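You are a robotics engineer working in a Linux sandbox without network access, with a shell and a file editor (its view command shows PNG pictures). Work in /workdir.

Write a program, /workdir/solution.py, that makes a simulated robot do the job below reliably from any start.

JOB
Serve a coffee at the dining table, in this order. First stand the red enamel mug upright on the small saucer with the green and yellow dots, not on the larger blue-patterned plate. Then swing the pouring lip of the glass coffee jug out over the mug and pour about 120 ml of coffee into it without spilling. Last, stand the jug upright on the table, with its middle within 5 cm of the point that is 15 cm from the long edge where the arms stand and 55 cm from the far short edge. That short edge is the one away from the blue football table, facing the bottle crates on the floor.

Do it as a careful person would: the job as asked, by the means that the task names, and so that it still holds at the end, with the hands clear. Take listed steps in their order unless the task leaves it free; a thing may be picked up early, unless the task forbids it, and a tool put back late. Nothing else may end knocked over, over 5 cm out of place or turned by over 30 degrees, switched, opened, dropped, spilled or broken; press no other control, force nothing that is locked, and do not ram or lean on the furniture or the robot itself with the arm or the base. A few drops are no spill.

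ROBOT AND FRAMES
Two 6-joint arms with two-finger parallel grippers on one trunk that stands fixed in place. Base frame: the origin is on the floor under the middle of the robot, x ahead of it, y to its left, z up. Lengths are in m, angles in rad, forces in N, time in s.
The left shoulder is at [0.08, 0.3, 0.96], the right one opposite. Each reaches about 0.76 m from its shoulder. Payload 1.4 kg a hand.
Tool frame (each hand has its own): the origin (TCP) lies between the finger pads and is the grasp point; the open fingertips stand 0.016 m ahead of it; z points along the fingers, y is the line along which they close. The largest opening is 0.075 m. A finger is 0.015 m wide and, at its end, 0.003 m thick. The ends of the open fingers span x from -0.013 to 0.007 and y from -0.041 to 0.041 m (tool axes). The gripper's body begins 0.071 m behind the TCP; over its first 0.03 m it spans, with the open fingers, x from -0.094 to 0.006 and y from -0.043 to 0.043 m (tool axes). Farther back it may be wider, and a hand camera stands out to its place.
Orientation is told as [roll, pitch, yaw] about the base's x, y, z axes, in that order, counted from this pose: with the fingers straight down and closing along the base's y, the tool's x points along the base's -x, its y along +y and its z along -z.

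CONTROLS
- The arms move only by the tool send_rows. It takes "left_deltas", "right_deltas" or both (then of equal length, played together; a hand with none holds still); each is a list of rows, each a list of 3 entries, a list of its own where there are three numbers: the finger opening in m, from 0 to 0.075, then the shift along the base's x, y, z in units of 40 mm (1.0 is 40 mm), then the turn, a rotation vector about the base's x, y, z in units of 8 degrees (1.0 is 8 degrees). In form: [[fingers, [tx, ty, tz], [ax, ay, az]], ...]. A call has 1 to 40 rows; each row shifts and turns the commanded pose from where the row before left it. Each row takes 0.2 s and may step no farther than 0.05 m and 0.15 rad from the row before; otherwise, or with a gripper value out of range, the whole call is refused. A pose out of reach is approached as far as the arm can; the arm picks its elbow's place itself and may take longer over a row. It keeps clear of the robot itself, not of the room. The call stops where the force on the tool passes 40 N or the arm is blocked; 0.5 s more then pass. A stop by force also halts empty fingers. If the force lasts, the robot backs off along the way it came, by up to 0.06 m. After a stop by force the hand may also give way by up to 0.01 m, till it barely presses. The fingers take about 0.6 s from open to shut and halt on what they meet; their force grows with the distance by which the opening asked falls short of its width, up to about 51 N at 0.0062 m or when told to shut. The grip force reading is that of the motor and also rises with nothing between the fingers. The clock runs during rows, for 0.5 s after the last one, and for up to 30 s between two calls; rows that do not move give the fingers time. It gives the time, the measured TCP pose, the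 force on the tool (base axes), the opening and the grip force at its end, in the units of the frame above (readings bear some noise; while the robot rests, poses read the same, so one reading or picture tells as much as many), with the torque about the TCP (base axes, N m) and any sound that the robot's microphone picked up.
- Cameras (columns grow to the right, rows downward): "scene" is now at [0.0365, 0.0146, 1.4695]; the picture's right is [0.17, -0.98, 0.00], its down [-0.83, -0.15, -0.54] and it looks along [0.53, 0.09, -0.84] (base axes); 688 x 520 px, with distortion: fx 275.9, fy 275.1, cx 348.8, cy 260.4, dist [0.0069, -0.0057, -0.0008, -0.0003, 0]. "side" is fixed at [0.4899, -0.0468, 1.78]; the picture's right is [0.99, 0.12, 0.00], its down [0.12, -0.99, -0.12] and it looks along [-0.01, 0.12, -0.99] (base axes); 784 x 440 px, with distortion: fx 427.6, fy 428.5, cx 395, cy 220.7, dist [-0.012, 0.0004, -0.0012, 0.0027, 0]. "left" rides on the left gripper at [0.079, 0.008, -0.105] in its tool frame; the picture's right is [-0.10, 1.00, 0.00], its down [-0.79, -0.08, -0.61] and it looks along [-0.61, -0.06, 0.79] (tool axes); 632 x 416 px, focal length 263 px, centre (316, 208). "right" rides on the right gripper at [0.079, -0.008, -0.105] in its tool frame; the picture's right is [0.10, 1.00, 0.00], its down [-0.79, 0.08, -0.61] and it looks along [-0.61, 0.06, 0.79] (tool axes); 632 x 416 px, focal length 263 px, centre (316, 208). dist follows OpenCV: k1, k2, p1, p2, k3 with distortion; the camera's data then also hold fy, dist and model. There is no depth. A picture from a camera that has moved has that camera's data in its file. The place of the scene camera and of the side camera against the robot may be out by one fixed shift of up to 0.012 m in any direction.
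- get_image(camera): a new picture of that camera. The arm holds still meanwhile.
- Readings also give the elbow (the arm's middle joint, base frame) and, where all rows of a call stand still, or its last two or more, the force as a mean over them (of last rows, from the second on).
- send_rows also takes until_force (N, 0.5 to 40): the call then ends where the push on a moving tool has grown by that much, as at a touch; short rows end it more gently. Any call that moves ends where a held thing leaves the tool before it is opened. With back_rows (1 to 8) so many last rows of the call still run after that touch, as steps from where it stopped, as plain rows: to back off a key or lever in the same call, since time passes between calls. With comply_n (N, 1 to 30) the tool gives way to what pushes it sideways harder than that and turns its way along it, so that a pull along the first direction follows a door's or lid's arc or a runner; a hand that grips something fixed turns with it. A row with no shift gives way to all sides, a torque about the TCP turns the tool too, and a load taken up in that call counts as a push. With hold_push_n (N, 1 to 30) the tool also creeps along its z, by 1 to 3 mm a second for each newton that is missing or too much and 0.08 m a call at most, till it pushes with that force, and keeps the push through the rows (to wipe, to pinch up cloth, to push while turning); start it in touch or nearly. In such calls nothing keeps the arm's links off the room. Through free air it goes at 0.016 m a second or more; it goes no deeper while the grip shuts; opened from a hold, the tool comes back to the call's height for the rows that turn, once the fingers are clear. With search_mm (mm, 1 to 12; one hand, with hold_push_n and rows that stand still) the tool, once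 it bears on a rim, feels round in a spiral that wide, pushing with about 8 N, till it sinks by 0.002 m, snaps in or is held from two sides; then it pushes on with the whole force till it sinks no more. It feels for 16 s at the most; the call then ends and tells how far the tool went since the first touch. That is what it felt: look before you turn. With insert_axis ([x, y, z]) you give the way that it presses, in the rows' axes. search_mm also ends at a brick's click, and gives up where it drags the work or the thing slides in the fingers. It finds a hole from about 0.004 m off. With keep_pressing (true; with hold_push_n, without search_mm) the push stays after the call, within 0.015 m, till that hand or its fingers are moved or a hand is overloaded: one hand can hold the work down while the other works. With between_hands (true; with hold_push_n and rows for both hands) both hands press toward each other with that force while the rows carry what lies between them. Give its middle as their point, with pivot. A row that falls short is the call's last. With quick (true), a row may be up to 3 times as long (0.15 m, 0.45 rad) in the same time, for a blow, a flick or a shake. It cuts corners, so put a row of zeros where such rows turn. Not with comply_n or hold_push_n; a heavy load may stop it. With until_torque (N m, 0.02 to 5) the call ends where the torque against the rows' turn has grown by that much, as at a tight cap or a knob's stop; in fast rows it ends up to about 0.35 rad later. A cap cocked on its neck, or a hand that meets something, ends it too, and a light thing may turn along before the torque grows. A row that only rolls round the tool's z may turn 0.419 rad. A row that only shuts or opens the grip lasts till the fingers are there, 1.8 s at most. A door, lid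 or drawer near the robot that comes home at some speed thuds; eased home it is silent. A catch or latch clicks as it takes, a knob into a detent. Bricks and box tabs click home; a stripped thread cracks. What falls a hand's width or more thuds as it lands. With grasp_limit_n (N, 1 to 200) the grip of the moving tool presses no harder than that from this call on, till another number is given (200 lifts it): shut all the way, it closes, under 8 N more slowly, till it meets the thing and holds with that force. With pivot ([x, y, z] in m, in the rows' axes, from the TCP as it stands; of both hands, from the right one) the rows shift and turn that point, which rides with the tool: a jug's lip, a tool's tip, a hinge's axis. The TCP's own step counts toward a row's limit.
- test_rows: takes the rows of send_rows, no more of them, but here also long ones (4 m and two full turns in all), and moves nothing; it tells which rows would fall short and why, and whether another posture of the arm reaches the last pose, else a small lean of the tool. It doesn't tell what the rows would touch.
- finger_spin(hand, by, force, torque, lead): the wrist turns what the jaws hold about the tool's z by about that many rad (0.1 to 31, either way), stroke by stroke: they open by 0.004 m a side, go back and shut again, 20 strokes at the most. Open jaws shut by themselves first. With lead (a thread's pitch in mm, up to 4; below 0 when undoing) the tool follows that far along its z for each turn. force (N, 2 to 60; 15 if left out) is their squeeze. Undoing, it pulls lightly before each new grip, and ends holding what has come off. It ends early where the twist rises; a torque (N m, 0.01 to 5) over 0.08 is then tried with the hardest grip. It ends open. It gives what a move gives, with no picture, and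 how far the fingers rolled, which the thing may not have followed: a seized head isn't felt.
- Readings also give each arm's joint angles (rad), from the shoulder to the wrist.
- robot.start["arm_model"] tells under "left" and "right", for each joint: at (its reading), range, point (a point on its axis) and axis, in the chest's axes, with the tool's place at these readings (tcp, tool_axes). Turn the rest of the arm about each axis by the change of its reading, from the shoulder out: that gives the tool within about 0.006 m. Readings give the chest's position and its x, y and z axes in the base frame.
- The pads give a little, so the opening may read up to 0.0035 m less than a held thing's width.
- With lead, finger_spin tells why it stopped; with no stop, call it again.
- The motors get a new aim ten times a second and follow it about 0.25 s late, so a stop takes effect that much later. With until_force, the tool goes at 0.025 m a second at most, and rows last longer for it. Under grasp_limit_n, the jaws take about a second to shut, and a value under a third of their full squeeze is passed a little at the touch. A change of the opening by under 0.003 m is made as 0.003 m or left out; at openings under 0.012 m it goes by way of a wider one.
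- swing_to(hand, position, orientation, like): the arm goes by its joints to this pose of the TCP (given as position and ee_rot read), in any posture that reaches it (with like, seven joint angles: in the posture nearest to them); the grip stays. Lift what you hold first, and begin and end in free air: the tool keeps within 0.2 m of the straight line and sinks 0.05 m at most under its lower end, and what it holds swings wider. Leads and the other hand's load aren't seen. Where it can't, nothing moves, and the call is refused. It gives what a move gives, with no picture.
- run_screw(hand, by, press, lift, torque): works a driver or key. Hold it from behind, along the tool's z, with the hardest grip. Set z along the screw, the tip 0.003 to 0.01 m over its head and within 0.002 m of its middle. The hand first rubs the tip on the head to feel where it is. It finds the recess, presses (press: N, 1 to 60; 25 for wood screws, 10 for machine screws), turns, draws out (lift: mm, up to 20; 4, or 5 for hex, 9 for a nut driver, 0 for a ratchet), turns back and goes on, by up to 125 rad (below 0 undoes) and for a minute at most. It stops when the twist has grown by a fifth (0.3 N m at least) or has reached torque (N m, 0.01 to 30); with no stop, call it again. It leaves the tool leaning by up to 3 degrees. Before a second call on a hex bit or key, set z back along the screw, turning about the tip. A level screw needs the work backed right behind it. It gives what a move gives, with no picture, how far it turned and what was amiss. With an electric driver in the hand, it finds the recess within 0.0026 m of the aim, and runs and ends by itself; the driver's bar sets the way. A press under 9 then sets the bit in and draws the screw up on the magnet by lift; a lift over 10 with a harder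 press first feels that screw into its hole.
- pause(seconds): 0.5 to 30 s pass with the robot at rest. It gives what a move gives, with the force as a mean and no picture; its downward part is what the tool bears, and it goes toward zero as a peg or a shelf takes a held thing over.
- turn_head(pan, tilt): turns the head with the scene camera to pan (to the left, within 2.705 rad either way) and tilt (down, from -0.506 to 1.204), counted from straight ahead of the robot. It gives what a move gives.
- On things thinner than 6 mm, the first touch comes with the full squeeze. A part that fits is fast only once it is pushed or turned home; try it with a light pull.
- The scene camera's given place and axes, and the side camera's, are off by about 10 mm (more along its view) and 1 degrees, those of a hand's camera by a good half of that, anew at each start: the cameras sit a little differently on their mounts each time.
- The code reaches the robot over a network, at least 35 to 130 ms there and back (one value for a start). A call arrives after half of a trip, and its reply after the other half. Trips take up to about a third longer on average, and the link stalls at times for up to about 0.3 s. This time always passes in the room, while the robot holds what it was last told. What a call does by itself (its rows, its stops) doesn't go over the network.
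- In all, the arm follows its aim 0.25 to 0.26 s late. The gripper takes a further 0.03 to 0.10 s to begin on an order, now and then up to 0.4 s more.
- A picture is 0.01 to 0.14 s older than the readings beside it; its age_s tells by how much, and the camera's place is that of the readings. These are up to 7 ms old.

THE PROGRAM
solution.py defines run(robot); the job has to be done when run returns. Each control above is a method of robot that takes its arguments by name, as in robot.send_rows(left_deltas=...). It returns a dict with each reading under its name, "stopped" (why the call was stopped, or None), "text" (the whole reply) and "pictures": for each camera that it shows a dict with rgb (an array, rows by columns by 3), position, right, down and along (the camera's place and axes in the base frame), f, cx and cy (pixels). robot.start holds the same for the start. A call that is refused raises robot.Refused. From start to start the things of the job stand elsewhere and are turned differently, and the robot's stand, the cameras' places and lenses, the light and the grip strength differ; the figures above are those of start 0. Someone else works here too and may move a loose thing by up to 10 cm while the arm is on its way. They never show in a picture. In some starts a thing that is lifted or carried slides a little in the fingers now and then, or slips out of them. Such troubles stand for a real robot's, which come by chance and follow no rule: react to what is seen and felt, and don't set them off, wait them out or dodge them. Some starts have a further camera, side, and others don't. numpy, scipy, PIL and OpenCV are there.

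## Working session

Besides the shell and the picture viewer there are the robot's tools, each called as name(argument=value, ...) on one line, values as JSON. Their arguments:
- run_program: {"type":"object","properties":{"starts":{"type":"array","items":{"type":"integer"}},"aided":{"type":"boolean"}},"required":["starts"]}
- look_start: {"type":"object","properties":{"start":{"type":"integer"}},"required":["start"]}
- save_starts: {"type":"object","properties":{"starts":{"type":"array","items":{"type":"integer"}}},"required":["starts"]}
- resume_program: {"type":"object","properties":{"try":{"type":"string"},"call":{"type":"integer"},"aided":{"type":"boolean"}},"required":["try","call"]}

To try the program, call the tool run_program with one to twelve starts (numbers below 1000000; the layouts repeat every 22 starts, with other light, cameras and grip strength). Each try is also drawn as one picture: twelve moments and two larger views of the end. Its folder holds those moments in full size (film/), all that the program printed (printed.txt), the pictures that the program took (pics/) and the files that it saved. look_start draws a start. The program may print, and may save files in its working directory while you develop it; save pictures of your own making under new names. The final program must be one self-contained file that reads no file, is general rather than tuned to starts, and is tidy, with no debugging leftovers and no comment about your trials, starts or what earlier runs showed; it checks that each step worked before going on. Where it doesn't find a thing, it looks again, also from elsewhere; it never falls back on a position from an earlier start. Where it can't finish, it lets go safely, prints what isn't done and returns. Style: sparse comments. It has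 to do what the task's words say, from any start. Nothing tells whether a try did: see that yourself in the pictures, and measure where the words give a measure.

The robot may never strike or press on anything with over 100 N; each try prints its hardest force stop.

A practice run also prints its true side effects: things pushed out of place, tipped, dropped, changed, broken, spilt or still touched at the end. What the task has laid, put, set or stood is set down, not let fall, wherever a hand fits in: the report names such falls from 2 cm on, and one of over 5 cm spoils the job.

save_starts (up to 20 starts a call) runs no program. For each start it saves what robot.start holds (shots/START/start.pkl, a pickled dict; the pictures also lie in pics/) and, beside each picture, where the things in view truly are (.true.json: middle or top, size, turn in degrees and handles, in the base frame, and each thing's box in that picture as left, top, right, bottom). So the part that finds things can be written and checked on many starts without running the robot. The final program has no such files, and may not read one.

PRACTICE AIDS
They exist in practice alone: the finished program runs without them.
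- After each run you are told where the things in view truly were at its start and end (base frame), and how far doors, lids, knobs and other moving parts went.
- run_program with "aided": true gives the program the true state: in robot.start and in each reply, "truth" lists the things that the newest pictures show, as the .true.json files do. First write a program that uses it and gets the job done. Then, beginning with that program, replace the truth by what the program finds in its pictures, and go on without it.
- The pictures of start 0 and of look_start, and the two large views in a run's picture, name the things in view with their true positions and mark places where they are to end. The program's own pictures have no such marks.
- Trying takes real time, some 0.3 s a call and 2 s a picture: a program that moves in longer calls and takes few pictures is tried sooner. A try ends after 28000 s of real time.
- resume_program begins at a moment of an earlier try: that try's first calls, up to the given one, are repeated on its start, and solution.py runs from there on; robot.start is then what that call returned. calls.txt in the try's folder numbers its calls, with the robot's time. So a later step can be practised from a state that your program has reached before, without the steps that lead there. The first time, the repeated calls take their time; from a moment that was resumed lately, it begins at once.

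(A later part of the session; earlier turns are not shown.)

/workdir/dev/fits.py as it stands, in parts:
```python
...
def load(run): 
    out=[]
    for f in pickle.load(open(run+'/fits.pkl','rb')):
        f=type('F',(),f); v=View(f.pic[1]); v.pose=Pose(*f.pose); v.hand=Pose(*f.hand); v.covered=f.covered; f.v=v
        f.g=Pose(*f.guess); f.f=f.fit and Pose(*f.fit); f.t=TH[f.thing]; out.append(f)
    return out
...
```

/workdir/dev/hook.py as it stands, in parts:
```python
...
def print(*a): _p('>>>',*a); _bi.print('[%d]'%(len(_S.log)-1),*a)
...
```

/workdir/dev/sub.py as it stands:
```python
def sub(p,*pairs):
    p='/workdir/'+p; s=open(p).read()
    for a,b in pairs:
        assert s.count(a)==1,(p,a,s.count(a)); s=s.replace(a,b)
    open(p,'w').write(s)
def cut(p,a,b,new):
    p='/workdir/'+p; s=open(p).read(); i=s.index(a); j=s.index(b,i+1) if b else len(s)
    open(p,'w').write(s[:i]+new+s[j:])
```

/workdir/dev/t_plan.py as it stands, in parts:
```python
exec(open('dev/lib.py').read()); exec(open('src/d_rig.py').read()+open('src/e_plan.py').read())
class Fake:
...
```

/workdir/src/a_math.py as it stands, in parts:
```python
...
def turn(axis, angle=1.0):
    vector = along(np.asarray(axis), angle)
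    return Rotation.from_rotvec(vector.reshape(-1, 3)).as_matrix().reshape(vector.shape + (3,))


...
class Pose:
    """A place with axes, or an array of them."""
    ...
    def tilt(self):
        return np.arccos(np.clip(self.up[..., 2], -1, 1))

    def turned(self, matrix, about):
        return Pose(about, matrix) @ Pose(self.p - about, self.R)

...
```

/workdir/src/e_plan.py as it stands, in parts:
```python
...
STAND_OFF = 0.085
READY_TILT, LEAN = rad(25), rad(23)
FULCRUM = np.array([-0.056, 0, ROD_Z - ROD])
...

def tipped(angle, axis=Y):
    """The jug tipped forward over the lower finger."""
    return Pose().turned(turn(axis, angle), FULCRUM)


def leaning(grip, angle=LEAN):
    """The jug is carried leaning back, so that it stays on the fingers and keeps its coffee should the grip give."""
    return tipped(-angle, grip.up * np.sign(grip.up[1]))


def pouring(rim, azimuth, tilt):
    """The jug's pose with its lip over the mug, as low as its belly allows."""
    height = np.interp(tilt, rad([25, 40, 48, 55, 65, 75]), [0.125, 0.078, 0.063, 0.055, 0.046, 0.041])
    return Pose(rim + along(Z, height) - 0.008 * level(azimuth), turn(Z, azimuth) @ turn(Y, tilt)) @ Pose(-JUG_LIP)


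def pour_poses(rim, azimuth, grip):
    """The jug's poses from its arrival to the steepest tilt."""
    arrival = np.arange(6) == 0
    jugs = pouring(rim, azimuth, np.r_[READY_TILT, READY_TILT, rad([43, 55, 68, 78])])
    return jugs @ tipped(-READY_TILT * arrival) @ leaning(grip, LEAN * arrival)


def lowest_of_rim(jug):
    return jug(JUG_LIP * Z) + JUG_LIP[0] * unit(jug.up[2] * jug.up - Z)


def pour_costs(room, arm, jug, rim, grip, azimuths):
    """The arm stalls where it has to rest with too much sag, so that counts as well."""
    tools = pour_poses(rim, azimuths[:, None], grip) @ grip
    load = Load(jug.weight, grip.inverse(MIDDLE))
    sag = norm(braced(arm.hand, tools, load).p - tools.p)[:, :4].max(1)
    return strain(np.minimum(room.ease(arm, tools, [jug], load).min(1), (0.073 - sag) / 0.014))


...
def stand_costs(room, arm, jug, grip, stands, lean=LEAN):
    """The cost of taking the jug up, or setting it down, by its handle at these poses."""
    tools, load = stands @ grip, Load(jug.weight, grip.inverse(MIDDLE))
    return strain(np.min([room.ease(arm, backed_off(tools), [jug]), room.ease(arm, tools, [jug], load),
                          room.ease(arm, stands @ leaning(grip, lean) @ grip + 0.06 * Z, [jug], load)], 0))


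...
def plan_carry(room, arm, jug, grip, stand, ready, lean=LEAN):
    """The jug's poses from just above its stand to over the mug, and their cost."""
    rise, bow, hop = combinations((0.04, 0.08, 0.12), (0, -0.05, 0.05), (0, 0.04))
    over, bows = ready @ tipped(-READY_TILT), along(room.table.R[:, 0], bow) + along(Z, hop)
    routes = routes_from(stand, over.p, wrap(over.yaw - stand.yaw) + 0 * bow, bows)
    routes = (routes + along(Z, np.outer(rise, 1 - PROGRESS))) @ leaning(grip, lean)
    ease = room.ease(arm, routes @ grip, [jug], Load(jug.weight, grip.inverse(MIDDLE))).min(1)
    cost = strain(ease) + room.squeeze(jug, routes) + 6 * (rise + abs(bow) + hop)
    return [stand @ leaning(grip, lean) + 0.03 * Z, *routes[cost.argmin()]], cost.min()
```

```bash
cd /workdir && cat runs/041_start12/trace.txt | tail -12; python - <<'E'
import pickle
L=pickle.load(open('runs/041_start12/log.pkl','rb'))
for i,(n,d) in enumerate(L):
    t=[(x['centre'],x['tilt']) for x in d.get('truth') or [] if x['name']=='tostada']
    if t: print(i,n,d.get('time'),t)
E
```

```text
[5 171s] mount left q0.91
[10 174s] mount right q0.90
[11 174s] table (0.850 -0.131 0.760 y0 t0) q0.46
[12 174s] survey mug(0.550 0.067 0.768 y-156 t0) saucer(0.545 0.070 0.760 y-156 t0) jug(0.662 -0.143 0.760 y24 t0) goal [ 0.581 -0.302] depth 45.3
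[14 182s]   see jug q0.57 [  4 -15 -10] y1 t3.8
[17 186s]   see jug q0.54 [ 2 -1  0] y0 t3.8
[19 188s]   see jug q0.50 [-1  1  0] y1 t3.2
[23 192s]   see jug q0.50 [-1  1  1] y0 t2.3
[25 194s]   see jug q0.36 [ 0 -4  3] y-1 t0.9
[25 194s] took jug right w 0.0149 off [7 1 0] [1. 1. 1.]
[26 198s] carried right w 0.0242 err [0 1 6] [ 1. -2. -1.] gap 51 F [4.1, 1.7, -8.5]
[31 203s] >>> END cpu 5 ml [] 0
13 send_rows 182.2 [([0.85, -0.016, 0.783], 0), ([0.85, -0.016, 0.771], 0)]
14 pic None [([0.85, -0.016, 0.783], 0), ([0.85, -0.016, 0.771], 0)]
15 send_rows 185.1 [([0.85, -0.016, 0.783], 0), ([0.85, -0.016, 0.771], 0)]
16 send_rows 186.1 [([0.85, -0.016, 0.783], 0), ([0.85, -0.016, 0.771], 0)]
17 pic None [([0.85, -0.016, 0.783], 0), ([0.85, -0.016, 0.771], 0)]
18 send_rows 188.5 [([0.85, -0.016, 0.783], 0), ([0.85, -0.016, 0.771], 0)]
19 pic None [([0.85, -0.016, 0.783], 0), ([0.85, -0.016, 0.771], 0)]
20 send_rows 190.1 [([0.85, -0.016, 0.783], 0), ([0.85, -0.016, 0.771], 0)]
21 send_rows 191.1 [([0.85, -0.016, 0.783], 0), ([0.85, -0.016, 0.771], 0)]
22 send_rows 192.1 [([0.85, -0.016, 0.783], 0), ([0.85, -0.016, 0.771], 0)]
23 pic None [([0.85, -0.016, 0.783], 0), ([0.85, -0.016, 0.771], 0)]
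24 send_rows 194.0 [([0.85, -0.016, 0.783], 0), ([0.85, -0.016, 0.771], 0)]
25 pic None [([0.85, -0.016, 0.783], 0), ([0.85, -0.016, 0.771], 0)]
26 send_rows 198.0 [([0.85, -0.016, 0.783], 0), ([0.85, -0.016, 0.771], 0)]
27 pic None [([0.85, -0.016, 0.783], 0), ([0.85, -0.016, 0.771], 0)]
28 send_rows 200.2 [([0.7, -0.08, 0.763], 1), ([0.845, -0.026, 0.881], 109)]
29 pic None [([0.699, -0.08, 0.764], 2), ([0.844, -0.032, 0.835], 100), ([0.836, 0.029, 0.892], 110)]
30 send_rows 202.6 [([0.699, -0.08, 0.762], 0), ([0.8, -0.239, 0.764], 2)]
31 pic None [([0.699, -0.08, 0.762], 0), ([0.8, -0.239, 0.764], 2)]
```

View /workdir/runs/041_start12/film.png

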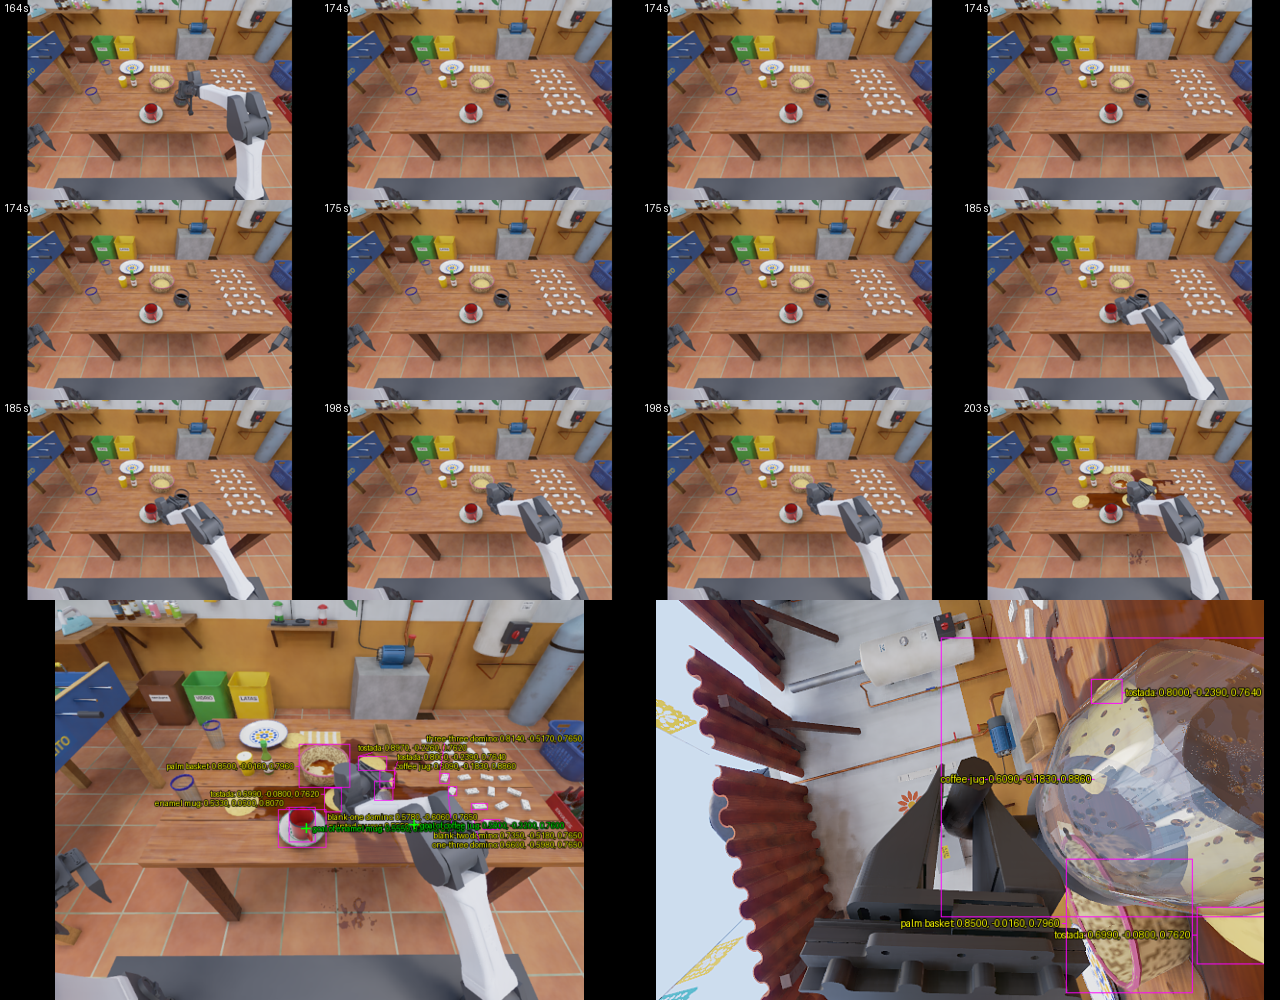

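```bash
cd /workdir && python - <<'E'
import sys; sys.path.insert(0,'dev')
from sub import sub,cut
cut('src/e_plan.py','def tipped','def pouring','''def tipped(angle):
    """The jug tipped forward over the lower finger."""
    return Pose().turned(turn(Y, angle), FULCRUM)


''')
cut('src/e_plan.py','def pour_poses','def lowest_of_rim','''def pour_poses(rim, azimuth):
    """The jug's poses from its arrival to the steepest tilt."""
    jugs = pouring(rim, azimuth, np.r_[READY_TILT, READY_TILT, rad([43, 55, 68, 78])])
    return jugs @ tipped(np.r_[-READY_TILT - LEAN, np.zeros(5)])


''')
sub('src/e_plan.py',("rad(25), rad(23)","rad(25), rad(14)"),("pour_poses(rim, azimuth, grip)","pour_poses(rim, azimuth)"),("azimuths[:, None], grip) @ grip","azimuths[:, None]) @ grip"),
("stands @ leaning(grip, lean) @ grip","stands @ tipped(-lean) @ grip"),("))) @ leaning(grip, lean)","))) @ tipped(-lean)"),("stand @ leaning(grip, lean) + 0.03","stand @ tipped(-lean) + 0.03"),
('''over the mug, and their cost."""''','''over the mug, and their cost.

    It leans back on the way, so that it stays on the fingers and keeps its coffee should the grip give.
    """'''))
E
python dev/t_job.py 2>&1 | grep -v "shift mug" | cut -c1-150 | head -150
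```

```text
== 10 mug (0.63 0.31 -30) sau (0.54 0.09 0) jug (0.56 -0.19 162)
  shift jug right cost 2.7 dip 48 head 77 -> (0.65 -0.15 120) True 1.6s
  carry right from (0.64 -0.14 120) 0.05 to (0.52 0.07 60) slack 0.26 0.5s
  pour right cost 3.6 az 60 dip 0 watch 1.1 at 117 el 47 d 0.41
  carry right from (0.52 0.07 60) 0.17 to (0.62 -0.28 110) slack 0.10 0.8s
== 11 mug (0.47 0.28 -18) sau (0.43 0.09 0) jug (0.61 -0.19 -129)
  shift jug right cost 5.2 dip 41 head 60 -> (0.62 -0.17 126) False 0.9s
  shift jug right cost 0.8 dip 48 head 21 -> (0.62 -0.17 100) True 1.1s
  carry right from (0.62 -0.15 100) 0.05 to (0.42 0.06 72) slack 0.38 0.1s
  pour right cost 0.8 az 72 dip 14 watch 1.0 at 110 el 47 d 0.35
  carry right from (0.42 0.06 72) 0.17 to (0.67 -0.12 70) slack 0.45 0.4s
== 13 mug (0.51 0.32 126) sau (0.52 -0.01 0) jug (0.51 -0.31 120)
  shift jug right cost 1.7 dip 48 head -35 -> (0.63 -0.27 100) True 1.0s
  carry right from (0.62 -0.25 100) 0.05 to (0.50 -0.04 60) slack 0.30 0.2s
  pour right cost 1.2 az 60 dip 7 watch 1.3 at 106 el 47 d 0.41
  carry right from (0.50 -0.04 60) 0.17 to (0.57 -0.36 90) slack 0.15 0.5s
== 17 mug (0.62 0.18 -135) sau (0.54 -0.02 0) jug (0.50 -0.27 -165)
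  shift jug right cost 3.0 dip 48 head 40 -> (0.62 -0.19 110) True 1.0s
  carry right from (0.61 -0.17 110) 0.05 to (0.53 -0.05 60) slack 0.33 0.2s
  pour right cost 1.5 az 60 dip 7 watch 1.5 at 116 el 47 d 0.41
  carry right from (0.53 -0.05 60) 0.17 to (0.60 -0.35 90) slack 0.23 0.5s
== 19 mug (0.59 0.17 -99) sau (0.46 -0.15 0) jug (0.58 -0.43 87)
  carry right from (0.58 -0.41 87) 0.05 to (0.44 -0.17 54) slack 0.17 0.6s
  pour right cost 1.0 az 54 dip 7 watch 1.1 at 82 el 47 d 0.41
  carry right from (0.44 -0.17 54) 0.17 to (0.54 -0.50 80) slack 0.16 0.9s
== 2 mug (0.54 0.26 -174) sau (0.58 -0.09 0) jug (0.69 -0.27 0)
  shift jug right cost 1.1 dip 41 head -9 -> (0.69 -0.27 50) True 1.2s
  carry right from (0.71 -0.26 50) 0.05 to (0.56 -0.11 54) slack 0.29 0.3s
  pour right cost 2.4 az 54 dip 7 watch 1.9 at 83 el 47 d 0.41
  carry right from (0.56 -0.11 54) 0.17 to (0.60 -0.32 10) slack 0.19 0.5s
== 20 mug (0.52 -0.02 0) sau (0.50 -0.18 0) jug (0.48 -0.49 -99)
  shift jug right cost 3.8 dip 48 head -104 -> (0.57 -0.57 -10) True 1.4s
  carry right from (0.59 -0.58 -10) 0.05 to (0.48 -0.20 48) slack 0.25 0.6s
  pour right cost 1.7 az 48 dip 7 watch 1.8 at 73 el 47 d 0.41
  carry right from (0.48 -0.20 48) 0.17 to (0.54 -0.37 90) slack 0.11 0.9s
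== 3 mug (0.68 0.27 141) sau (0.55 -0.03 0) jug (0.51 -0.27 -63)
  shift jug right cost 3.8 dip 48 head -58 -> (0.63 -0.36 10) True 1.0s
  carry right from (0.65 -0.35 10) 0.05 to (0.53 -0.06 60) slack 0.27 0.3s
  pour right cost 2.0 az 60 dip 7 watch 1.8 at 86 el 47 d 0.41
  carry right from (0.53 -0.06 60) 0.17 to (0.60 -0.30 10) slack 0.21 0.5s
== 4 mug (0.63 0.45 -60) sau (0.53 0.20 0) jug (0.66 -0.08 168)
  shift jug right cost 3.2 dip 41 head -23 -> (0.60 -0.12 -110) True 1.3s
  carry left from (0.59 -0.14 -110) 0.05 to (0.51 0.22 -42) slack 0.33 0.5s
  pour left cost 5.9 az -42 dip 7 watch 3.5 at -83 el 47 d 0.41
  carry left from (0.51 0.22 -42) 0.17 to (0.59 -0.16 -60) slack 0.25 0.8s
== 5 mug (0.52 0.32 -48) sau (0.55 0.12 0) jug (0.60 -0.14 144)
  shift jug right cost 4.7 dip 41 head -35 -> (0.60 -0.22 -100) True 1.2s
  carry left from (0.60 -0.24 -100) 0.05 to (0.53 0.14 -48) slack 0.23 0.4s
  pour left cost 4.9 az -48 dip 7 watch 2.6 at -80 el 47 d 0.41
  carry left from (0.53 0.14 -48) 0.17 to (0.61 -0.22 -100) slack 0.14 0.6s
== 6 mug (0.61 0.31 24) sau (0.52 0.09 0) jug (0.54 -0.20 -123)
  shift jug right cost 4.6 dip 41 head 76 -> (0.63 -0.08 130) True 1.0s
  carry right from (0.62 -0.07 130) 0.05 to (0.51 0.06 60) slack 0.22 0.1s
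  pour right cost 2.8 az 60 dip 0 watch 1.1 at 115 el 47 d 0.41
  carry right from (0.51 0.06 60) 0.17 to (0.72 -0.22 30) slack 0.22 0.4s
  shift jug right cost 2.8 dip 41 head 21 -> (0.60 -0.26 30) True 0.7s
== 9 mug (0.59 0.40 51) sau (0.58 0.11 0) jug (0.67 -0.13 138)
  shift jug right cost 6.6 dip 41 head -23 -> (0.60 -0.19 -137) False 1.1s
  shift jug right cost 1.3 dip 48 head -32 -> (0.60 -0.19 -90) True 1.3s
  carry left from (0.60 -0.21 -90) 0.05 to (0.56 0.14 -48) slack 0.36 0.3s
  pour left cost 5.8 az -48 dip 7 watch 3.4 at -82 el 47 d 0.41
  carry left from (0.56 0.14 -48) 0.17 to (0.66 -0.13 -70) slack 0.21 0.5s
== 0 mug (0.48 0.27 -42) sau (0.52 0.03 0) jug (0.70 -0.16 33)
  carry right from (0.71 -0.15 33) 0.05 to (0.50 -0.00 66) slack 0.36 0.2s
  pour right cost 1.3 az 66 dip 7 watch 1.1 at 109 el 47 d 0.41
  carry right from (0.50 -0.00 66) 0.17 to (0.76 -0.13 70) slack 0.38 0.5s
```

```bash
cd /workdir && ./mk dev/hook.py && wc -l src/*.py solution.py && cat src/f_job.py
```

```text
   217 src/a_math.py
   215 src/b_view.py
   261 src/c_things.py
   153 src/d_rig.py
   237 src/e_plan.py
   344 src/f_job.py
  1495 solution.py
  2922 total

# ---------------------------------------------------------------- the job

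WANTED_ML = 120
ML_PER_RAD = 690
JUG_GOAL = np.r_[np.array([0.15, 0.55]) - TABLE_HALF, 0]
JUG_MIDDLE = -0.014 * X


def on_table(pose):
    return upright([*pose.p[:2], TABLE_Z], pose.yaw)


def apart(a, b):
    return norm((a.p - b.p)[..., :2])


def as_seen(route, start, seen):
    """A route from `start`, moved to where a hand sees that start."""
    return Pose(route.p - start.p + seen.p, route.R @ start.R.T @ seen.R)


def parked(arm):
    return as_right(arm.hand, Pose([0.21, -0.47, 0.97], pointing(-0.85, rad(84))))


def see(view, thing, outline, guess, search):
    """The thing near where it is expected, as a hand's camera sees it."""
    fit = fit_near(view, outline, guess, search)
    if fit.quality < (0.36 if search is FIRST_LOOK else 0.3) or norm(fit.pose.up - guess.up) > 0.35:
        raise Trouble(f"the {thing.name} is not where it was expected")
    return fit.pose


class Job:
    def __init__(self, robot):
        self.rig = Rig(robot)
        self.things = self.mug, self.saucer, self.jug = Mug(), Saucer(), Jug()
        self.table = self.room = self.pan = self.onset = None
        self.depths, self.poured, self.served, self.surveyed = [], 0.0, False, False
        self.setbacks = self.strokes = 0

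    # ------------------------------------------------------------ looking

    def begin(self):
        """Clear the view, and find each hand's camera on the way."""
        for arm in self.rig.arms:
            if not arm.lens:
                pictures = [self.rig.picture(arm.hand)]
                arm.move(arm.aim + 0.08 * Z)
                pictures.append(self.rig.picture(arm.hand))
                arm.move(parked(arm))
                arm.calibrate([*pictures, self.rig.picture(arm.hand)])
        best = NO_FIT
        for pan in (0, -0.2, 0.2, -0.4, 0.4):
            view = self.rig.look(pan)
            stated = view.pose
            fit = find_table(view)
            if fit.quality > best.quality:
                best, self.pan, mount = fit, pan, stated.inverse @ view.pose
            if best.quality > 0.33:
                break
        if best.quality < 0.2:
            raise Trouble("the table's edges are not to be seen")
        self.table, self.rig.head_mount = best.pose, mount

    def spot(self, view, thing):
        """The thing in a view of the whole table, or None."""
        guesses = [fit.pose for fit in candidates(view, self.table, thing)]
        guesses += filter(None, [thing.pose, thing is self.saucer and self.mug.pose])
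        fit = best_of([fit_near(view, thing.body, on_table(guess), FROM_ABOVE) for guess in guesses])
        return with_handle(view, thing, fit.pose) if fit.quality > thing.plain else None

    def survey(self):
        """Park both arms and find everything anew, turning the head where something does not show."""
        if not self.table:
            self.begin()
        for arm in self.rig.arms:
            self.travel(arm, parked(arm))
        whole = self.rig.look(self.pan)
        for thing in self.things:
            for pan in (0, 0.35, -0.35, 0.7, -0.7):
                view = self.rig.look(self.pan + pan) if pan else whole
                pose = self.spot(view, thing)
                if pose:
                    break
            else:
                raise Trouble(f"the {thing.name} is not to be seen standing on the table")
            thing.pose = on_table(pose)
            if thing is self.jug:
                self.depths.append(coffee_in_jug(view, pose))
        if apart(self.mug.pose, self.saucer.pose) < 0.05:
            self.mug.pose += SEAT
        self.room = Room(self.rig, self.table, whole, self.things)

    # ------------------------------------------------------------ moving and gripping

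    def travel(self, arm, goal, opening=OPEN):
        arm.opening = opening
        if norm(goal.p - arm.aim.p) > 0.001:
            arm.move(*(free_way(self.room, arm, goal) if self.room else [goal]))

    def take(self, arm, thing, grip, opening, widths):
        """Steer the fingers to a grip and shut them. Gives the thing's pose as this arm sees it, and the grip got."""
        self.travel(arm, backed_off(thing.pose @ grip), opening)
        seen = see(arm.look(), thing, thing.outline, thing.pose, FIRST_LOOK)
        if apart(seen, thing.pose) > 0.045 + 0.01 * self.setbacks or abs(wrap(seen.yaw - thing.pose.yaw)) > 0.4:
            raise Trouble(f"the {thing.name} has been moved")
        for distance in (0.045, 0.018, 0):
            arm.settle(backed_off(seen @ grip, distance))
            before, seen = seen, see(arm.look(), thing, thing.outline, seen, NEXT_LOOK)
            if norm((seen @ grip).p - (before @ grip).p) > 0.011 + 0.25 * distance:
                raise Trouble(f"the {thing.name} has shifted")
        arm.grip(0)
        view = arm.look()
        seen = see(view, thing, thing.outline, seen, NEXT_LOOK)
        held = seen.inverse @ view.hand
        if not widths[0] < arm.width < widths[1] or norm(held.p - grip.p) > 0.012:
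            raise Trouble(f"the grip on the {thing.name} is not sound")
        return seen, held

    def carry(self, arm, thing, held, route, land):
        """Take a thing along a route in one call, lifting it first and setting it down if it is to land."""
        commands = [] if arm.load.weight else arm.shift_load(Load(thing.weight, held.inverse(MIDDLE)), 4)
        commands += arm.course([pose @ held for pose in route], 0.08, 0.4, 33 - len(commands))
        arm.send(commands + (arm.shift_load(NO_LOAD, 6) if land else []) + [braced(arm.hand, arm.aim, arm.load)])

    def let_go(self, arm):
        arm.load = NO_LOAD
        if not arm.opening:
            arm.grip(0.036)
        if arm.opening < OPEN:
            arm.move(backed_off(arm.aim, 0.05), backed_off(arm.aim), speed=0.1)
            arm.opening = OPEN

    def shift(self, thing, stroke, onto_saucer=False):
        """Move a thing by its rim."""
        arm = stroke.arm
        seen, held = self.take(arm, thing, stroke.grip, 0.04, (0.002, 0.012))
        route = as_seen(stroke.route, thing.pose, seen)
        aloft = route + thing.lift * Z
        self.carry(arm, thing, held, [*aloft] + [route[-1]] * (not onto_saucer), not onto_saucer)
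        if onto_saucer:
            try:
                self.seat_mug(arm, held, stroke.route[-1] + thing.lift * Z)
            finally:
                if arm.load.weight and arm.width > 0.002:
                    self.carry(arm, thing, held, [*aloft[::-1], route[0]], True)
        self.let_go(arm)

    # ------------------------------------------------------------ the mug

    def seat_mug(self, arm, held, over):
        """Lower the mug into the saucer's well while the other hand's camera sees both."""
        watcher, saucer, self.mug.pose = self.rig.other(arm), self.saucer.pose, over
        hand = arm_balls(arm.hand, arm.pose)
        wanted = np.vstack([saucer(ring(0.09, 0.02, 12)), over(ring(0.05, MUG_TOP))])
        self.travel(watcher, plan_watch(self.room, watcher, saucer(MIDDLE), wanted, hand, hand[1:], rad(32))[0])
        link, search = Pose(), FIRST_LOOK
        for attempt in range(5):
            view, felt = watcher.look(), arm.pose @ held.inverse
            mug = see(view, self.mug, self.mug.body, link @ felt, search)
            view.cover_balls(mug.place(self.mug.balls))
            saucer = see(view, self.saucer, self.saucer.body, saucer, search)
            link, search = mug @ felt.inverse, NEXT_LOOK
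            shift = saucer(SEAT) - mug.p
            if norm(shift[:2]) > 0.12:
                raise Trouble("the saucer has been moved")
            goal = arm.pose.turned(between(mug.up, unit(saucer.up + 0.3 * Z)), felt.p) + shift
            if norm(shift[:2]) < 0.003 + 0.002 * attempt and shift[2] > -0.016:
                arm.nudge(goal + -0.002 * Z)
                arm.send(arm.shift_load(NO_LOAD, 2))
                return
            if norm(shift[:2]) > 0.012:
                arm.nudge(goal + max(0.025, -shift[2]) * Z)
            arm.settle(goal + 0.009 * Z)
        raise Trouble("the mug does not come over the saucer")

    def place_mug(self):
        mug, saucer = self.mug, self.saucer
        if apart(mug.pose, saucer.pose) < 0.018:
            return True
        turns = rad(np.arange(-105, 106, 15))
        crosswise = cos(mug.pose.yaw + turns - self.table.yaw - pi / 2) ** 2
        routes = bowed_routes(self.room, mug, saucer.pose(SEAT), turns, 0.3 * abs(turns) + crosswise, [saucer])
        stroke = plan_stroke(self.room, mug, *routes)
        if not stroke.whole:
            stroke.route.p[:, 2] = TABLE_Z
        self.shift(mug, stroke, stroke.whole)
        return False

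    # ------------------------------------------------------------ the coffee

    def bring_jug(self, stands, costs):
        """One stroke by the rim toward the best of these poses."""
        turns = wrap(stands.yaw - self.jug.pose.yaw)
        turns, i = np.r_[turns, turns - 2 * pi * np.sign(turns)], np.tile(np.arange(len(turns)), 2)
        costs = costs[i] + 0.9 * abs(turns) + 7 * apart(stands, self.jug.pose)[i]
        best = np.argsort(costs)[:150]
        routes = bowed_routes(self.room, self.jug, stands.p[i[best]], turns[best], costs[best])
        self.shift(self.jug, plan_stroke(self.room, self.jug, *routes))

    def serve(self):
        if self.served:
            return True
        if not self.place_mug():
            return False
        room, jug, rim = self.room, self.jug, self.mug.pose(MUG_TOP * Z)
        _, arm, grip, azimuth = plan = plan_pour(room, jug, rim)
        ready = pouring(rim, azimuth, READY_TILT)
        route, cost = plan_carry(room, arm, jug, grip, jug.pose, ready)
        if cost + stand_costs(room, arm, jug, grip, jug.pose) > 4 + 2 * self.strokes:
            stands, costs = free_stands(room, jug, jug.pose.p)
            self.strokes += 1
            costs += sum(stand_costs(room, arm, jug, grip, stands @ upright(0 * Z, yaw)) for yaw in (-0.17, 0.17))
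            self.bring_jug(stands, costs + 0.7 * abs(wrap(stands.yaw - azimuth)))
            return False
        seen, held = self.take(arm, jug, grip, 0.03, (0.012, 0.0195))
        try:
            self.carry(arm, jug, held, [as_seen(pose, jug.pose, seen) for pose in route], False)
            self.pour(plan, held, as_seen(ready, jug.pose, seen))
        finally:
            if arm.width > 0.005:
                self.put_jug(plan, held, seen, ready)
        return False

    def in_hand(self, arm, held):
        """The grip on the jug as it is now. A handle that has tipped wedges the fingers apart."""
        view, held = arm.look(), tipped(40 * arm.given).inverse @ held
        fit = fit_near(view, self.jug.outline, view.hand @ held.inverse, NEXT_LOOK)
        return fit.pose.inverse @ view.hand if fit.quality > 0.35 else held

    def pour(self, plan, held, ready):
        """Pour in doses; between them the other hand's camera reads the mug and steers the lip."""
        _, arm, grip, azimuth = plan
        watcher, mug, axis = self.rig.other(arm), self.mug.pose, level(azimuth + pi / 2)
        self.travel(watcher, watch_pour(self.room, arm, self.jug, mug(MUG_TOP * Z), grip, azimuth)[0])
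        arm.check_hold()
        arm.move(ready @ held, speed=0.06, spin=0.35)
        held = self.in_hand(arm, held)
        self.onset = self.onset or rad(57.2 - 850 * (np.median(self.depths) - 0.044))
        link, bias, attempt, dosed = None, None, 0, False
        while attempt < 7 and self.onset < rad(80):
            view, felt, search = watcher.look(), arm.pose @ held.inverse, NEXT_LOOK if link else FIRST_LOOK
            mug = see(view, self.mug, self.mug.body, mug, search)
            self.poured = coffee_in_mug(view, mug)
            if self.poured > WANTED_ML - 8:
                self.served = True
                return
            arm.check_hold()
            view.pose = view.pose.turned(between(mug.up, Z), mug.p)
            jug = see(view, self.jug, self.jug.body, link @ felt if link else felt, search)
            # The tilt shows best in the first look. The joints count on from there, and doses from the first dose.
            link, bias = jug @ felt.inverse, bias if link else jug.tilt - felt.tilt
            if not dosed:
                tilt = felt.tilt + bias
            rest = max(tilt, self.onset - rad(12))
            miss = pouring(mug.p + MUG_TOP * Z, azimuth, rest)(JUG_LIP) - lowest_of_rim(jug)
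            if rest - tilt < rad(3) and norm(miss) < 0.005 + 0.001 * attempt:
                self.dose(arm, held, azimuth, tilt, min(WANTED_ML + 2 - self.poured, 65))
                attempt, dosed = 0, True
            else:
                aim = arm.aim.turned(turn(axis, rest - tilt), (arm.aim @ held.inverse)(JUG_LIP))
                arm.move(aim + miss * (1 if attempt == 0 else 0.75), speed=0.05, spin=0.2)
                tilt, attempt = rest, attempt + 1
        raise Trouble("the lip does not come over the mug" if attempt else "no more coffee comes")

    def dose(self, arm, held, azimuth, rest, amount):
        """Tip briskly past the onset, since a trickle would run down the glass; pour on evenly; tip back."""
        start = self.onset + rad(4.5)
        peak = start + amount / ML_PER_RAD
        rows = np.cumsum([0, 3, 1 + int(amount / 8), 3, 2])
        tilts = np.interp(np.arange(rows[-1]) + 1, rows, [rest, start, peak, rest, rest])
        lip = (arm.aim @ held.inverse)(JUG_LIP)
        drop = pouring(lip, azimuth, tilts)(JUG_LIP) - pouring(lip, azimuth, rest)(JUG_LIP)
        arm.send(braced(arm.hand, arm.aim.turned(turn(level(azimuth + pi / 2), tilts - rest), lip) + drop, arm.load))
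        self.onset += amount / ML_PER_RAD

    def put_jug(self, plan, held, seen, ready):
        """Stand the jug on its goal or as near to it as this hand can; with the mug still to fill, where it stood."""
        _, arm, grip, azimuth = plan
        room, jug, watcher = self.room, self.jug, self.rig.other(arm)
        held, lean = self.in_hand(arm, held), max(0.0, LEAN - 40 * arm.given)
        goal, yaw = (self.table(JUG_GOAL), azimuth) if self.served else (jug.pose(JUG_MIDDLE), jug.pose.yaw)
        stands, costs = free_stands(room, jug, goal)
        off, stands = norm(stands.p - goal), stands @ Pose(-JUG_MIDDLE)
        costs += stand_costs(room, arm, jug, held, stands, lean) + 0.5 * abs(wrap(stands.yaw - yaw))
        costs += 3 * (off > 0.001) + 10 * off
        best = np.argsort(costs)[:8]
        routes, extra = zip(*(plan_carry(room, arm, jug, held, stands[i], ready, lean) for i in best))
        i = np.argmin(costs[best] + extra)
        route = [as_seen(pose, jug.pose, seen) for pose in [*routes[i][::-1], *(stands[best[i]] + [0.008 * Z, 0 * Z])]]
        arm.move(arm.aim + 0.02 * Z, route[0] @ held, speed=0.06, spin=0.35)
        self.travel(watcher, parked(watcher))
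        arm.load = arm.load._replace(weight=arm.load.weight - 0.0098 * self.poured)
        self.carry(arm, jug, held, route, True)
        self.let_go(arm)

    def place_jug(self):
        if not self.place_mug():
            return False
        goal = self.table(JUG_GOAL)
        if norm(self.jug.pose(JUG_MIDDLE) - goal) < 0.018:
            return True
        yaws = self.jug.pose.yaw + rad(np.arange(-60, 61, 10))
        self.bring_jug(upright(goal, yaws) @ Pose(-JUG_MIDDLE), 0 * yaws)
        return False

    # ------------------------------------------------------------ the whole

    def recover(self):
        self.setbacks += 1
        for arm in self.rig.arms:
            arm.failures.append(arm.aim.up)
            try:
                self.let_go(arm)
            except Trouble as trouble:
                print(trouble)

    def see_through(self, work):
        """Look and act until the step is seen to be done."""
        self.setbacks = self.strokes = 0
        for _ in range(14):
            try:
                if not self.surveyed:
                    self.survey()
                self.surveyed = False
                self.surveyed = work()
            except Trouble as trouble:
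                print(trouble)
                self.recover()
            if self.surveyed or self.setbacks > 6:
                break
        return self.surveyed


def run(robot):
    job = Job(robot)
    steps = [(job.place_mug, "the mug is not on the saucer"), (job.serve, "the coffee is not poured"),
             (job.place_jug, "the jug is not in its place")]
    while steps and job.see_through(steps[0][0]):
        steps.pop(0)
    for _, undone in steps:
        print("Not done:", undone)
```

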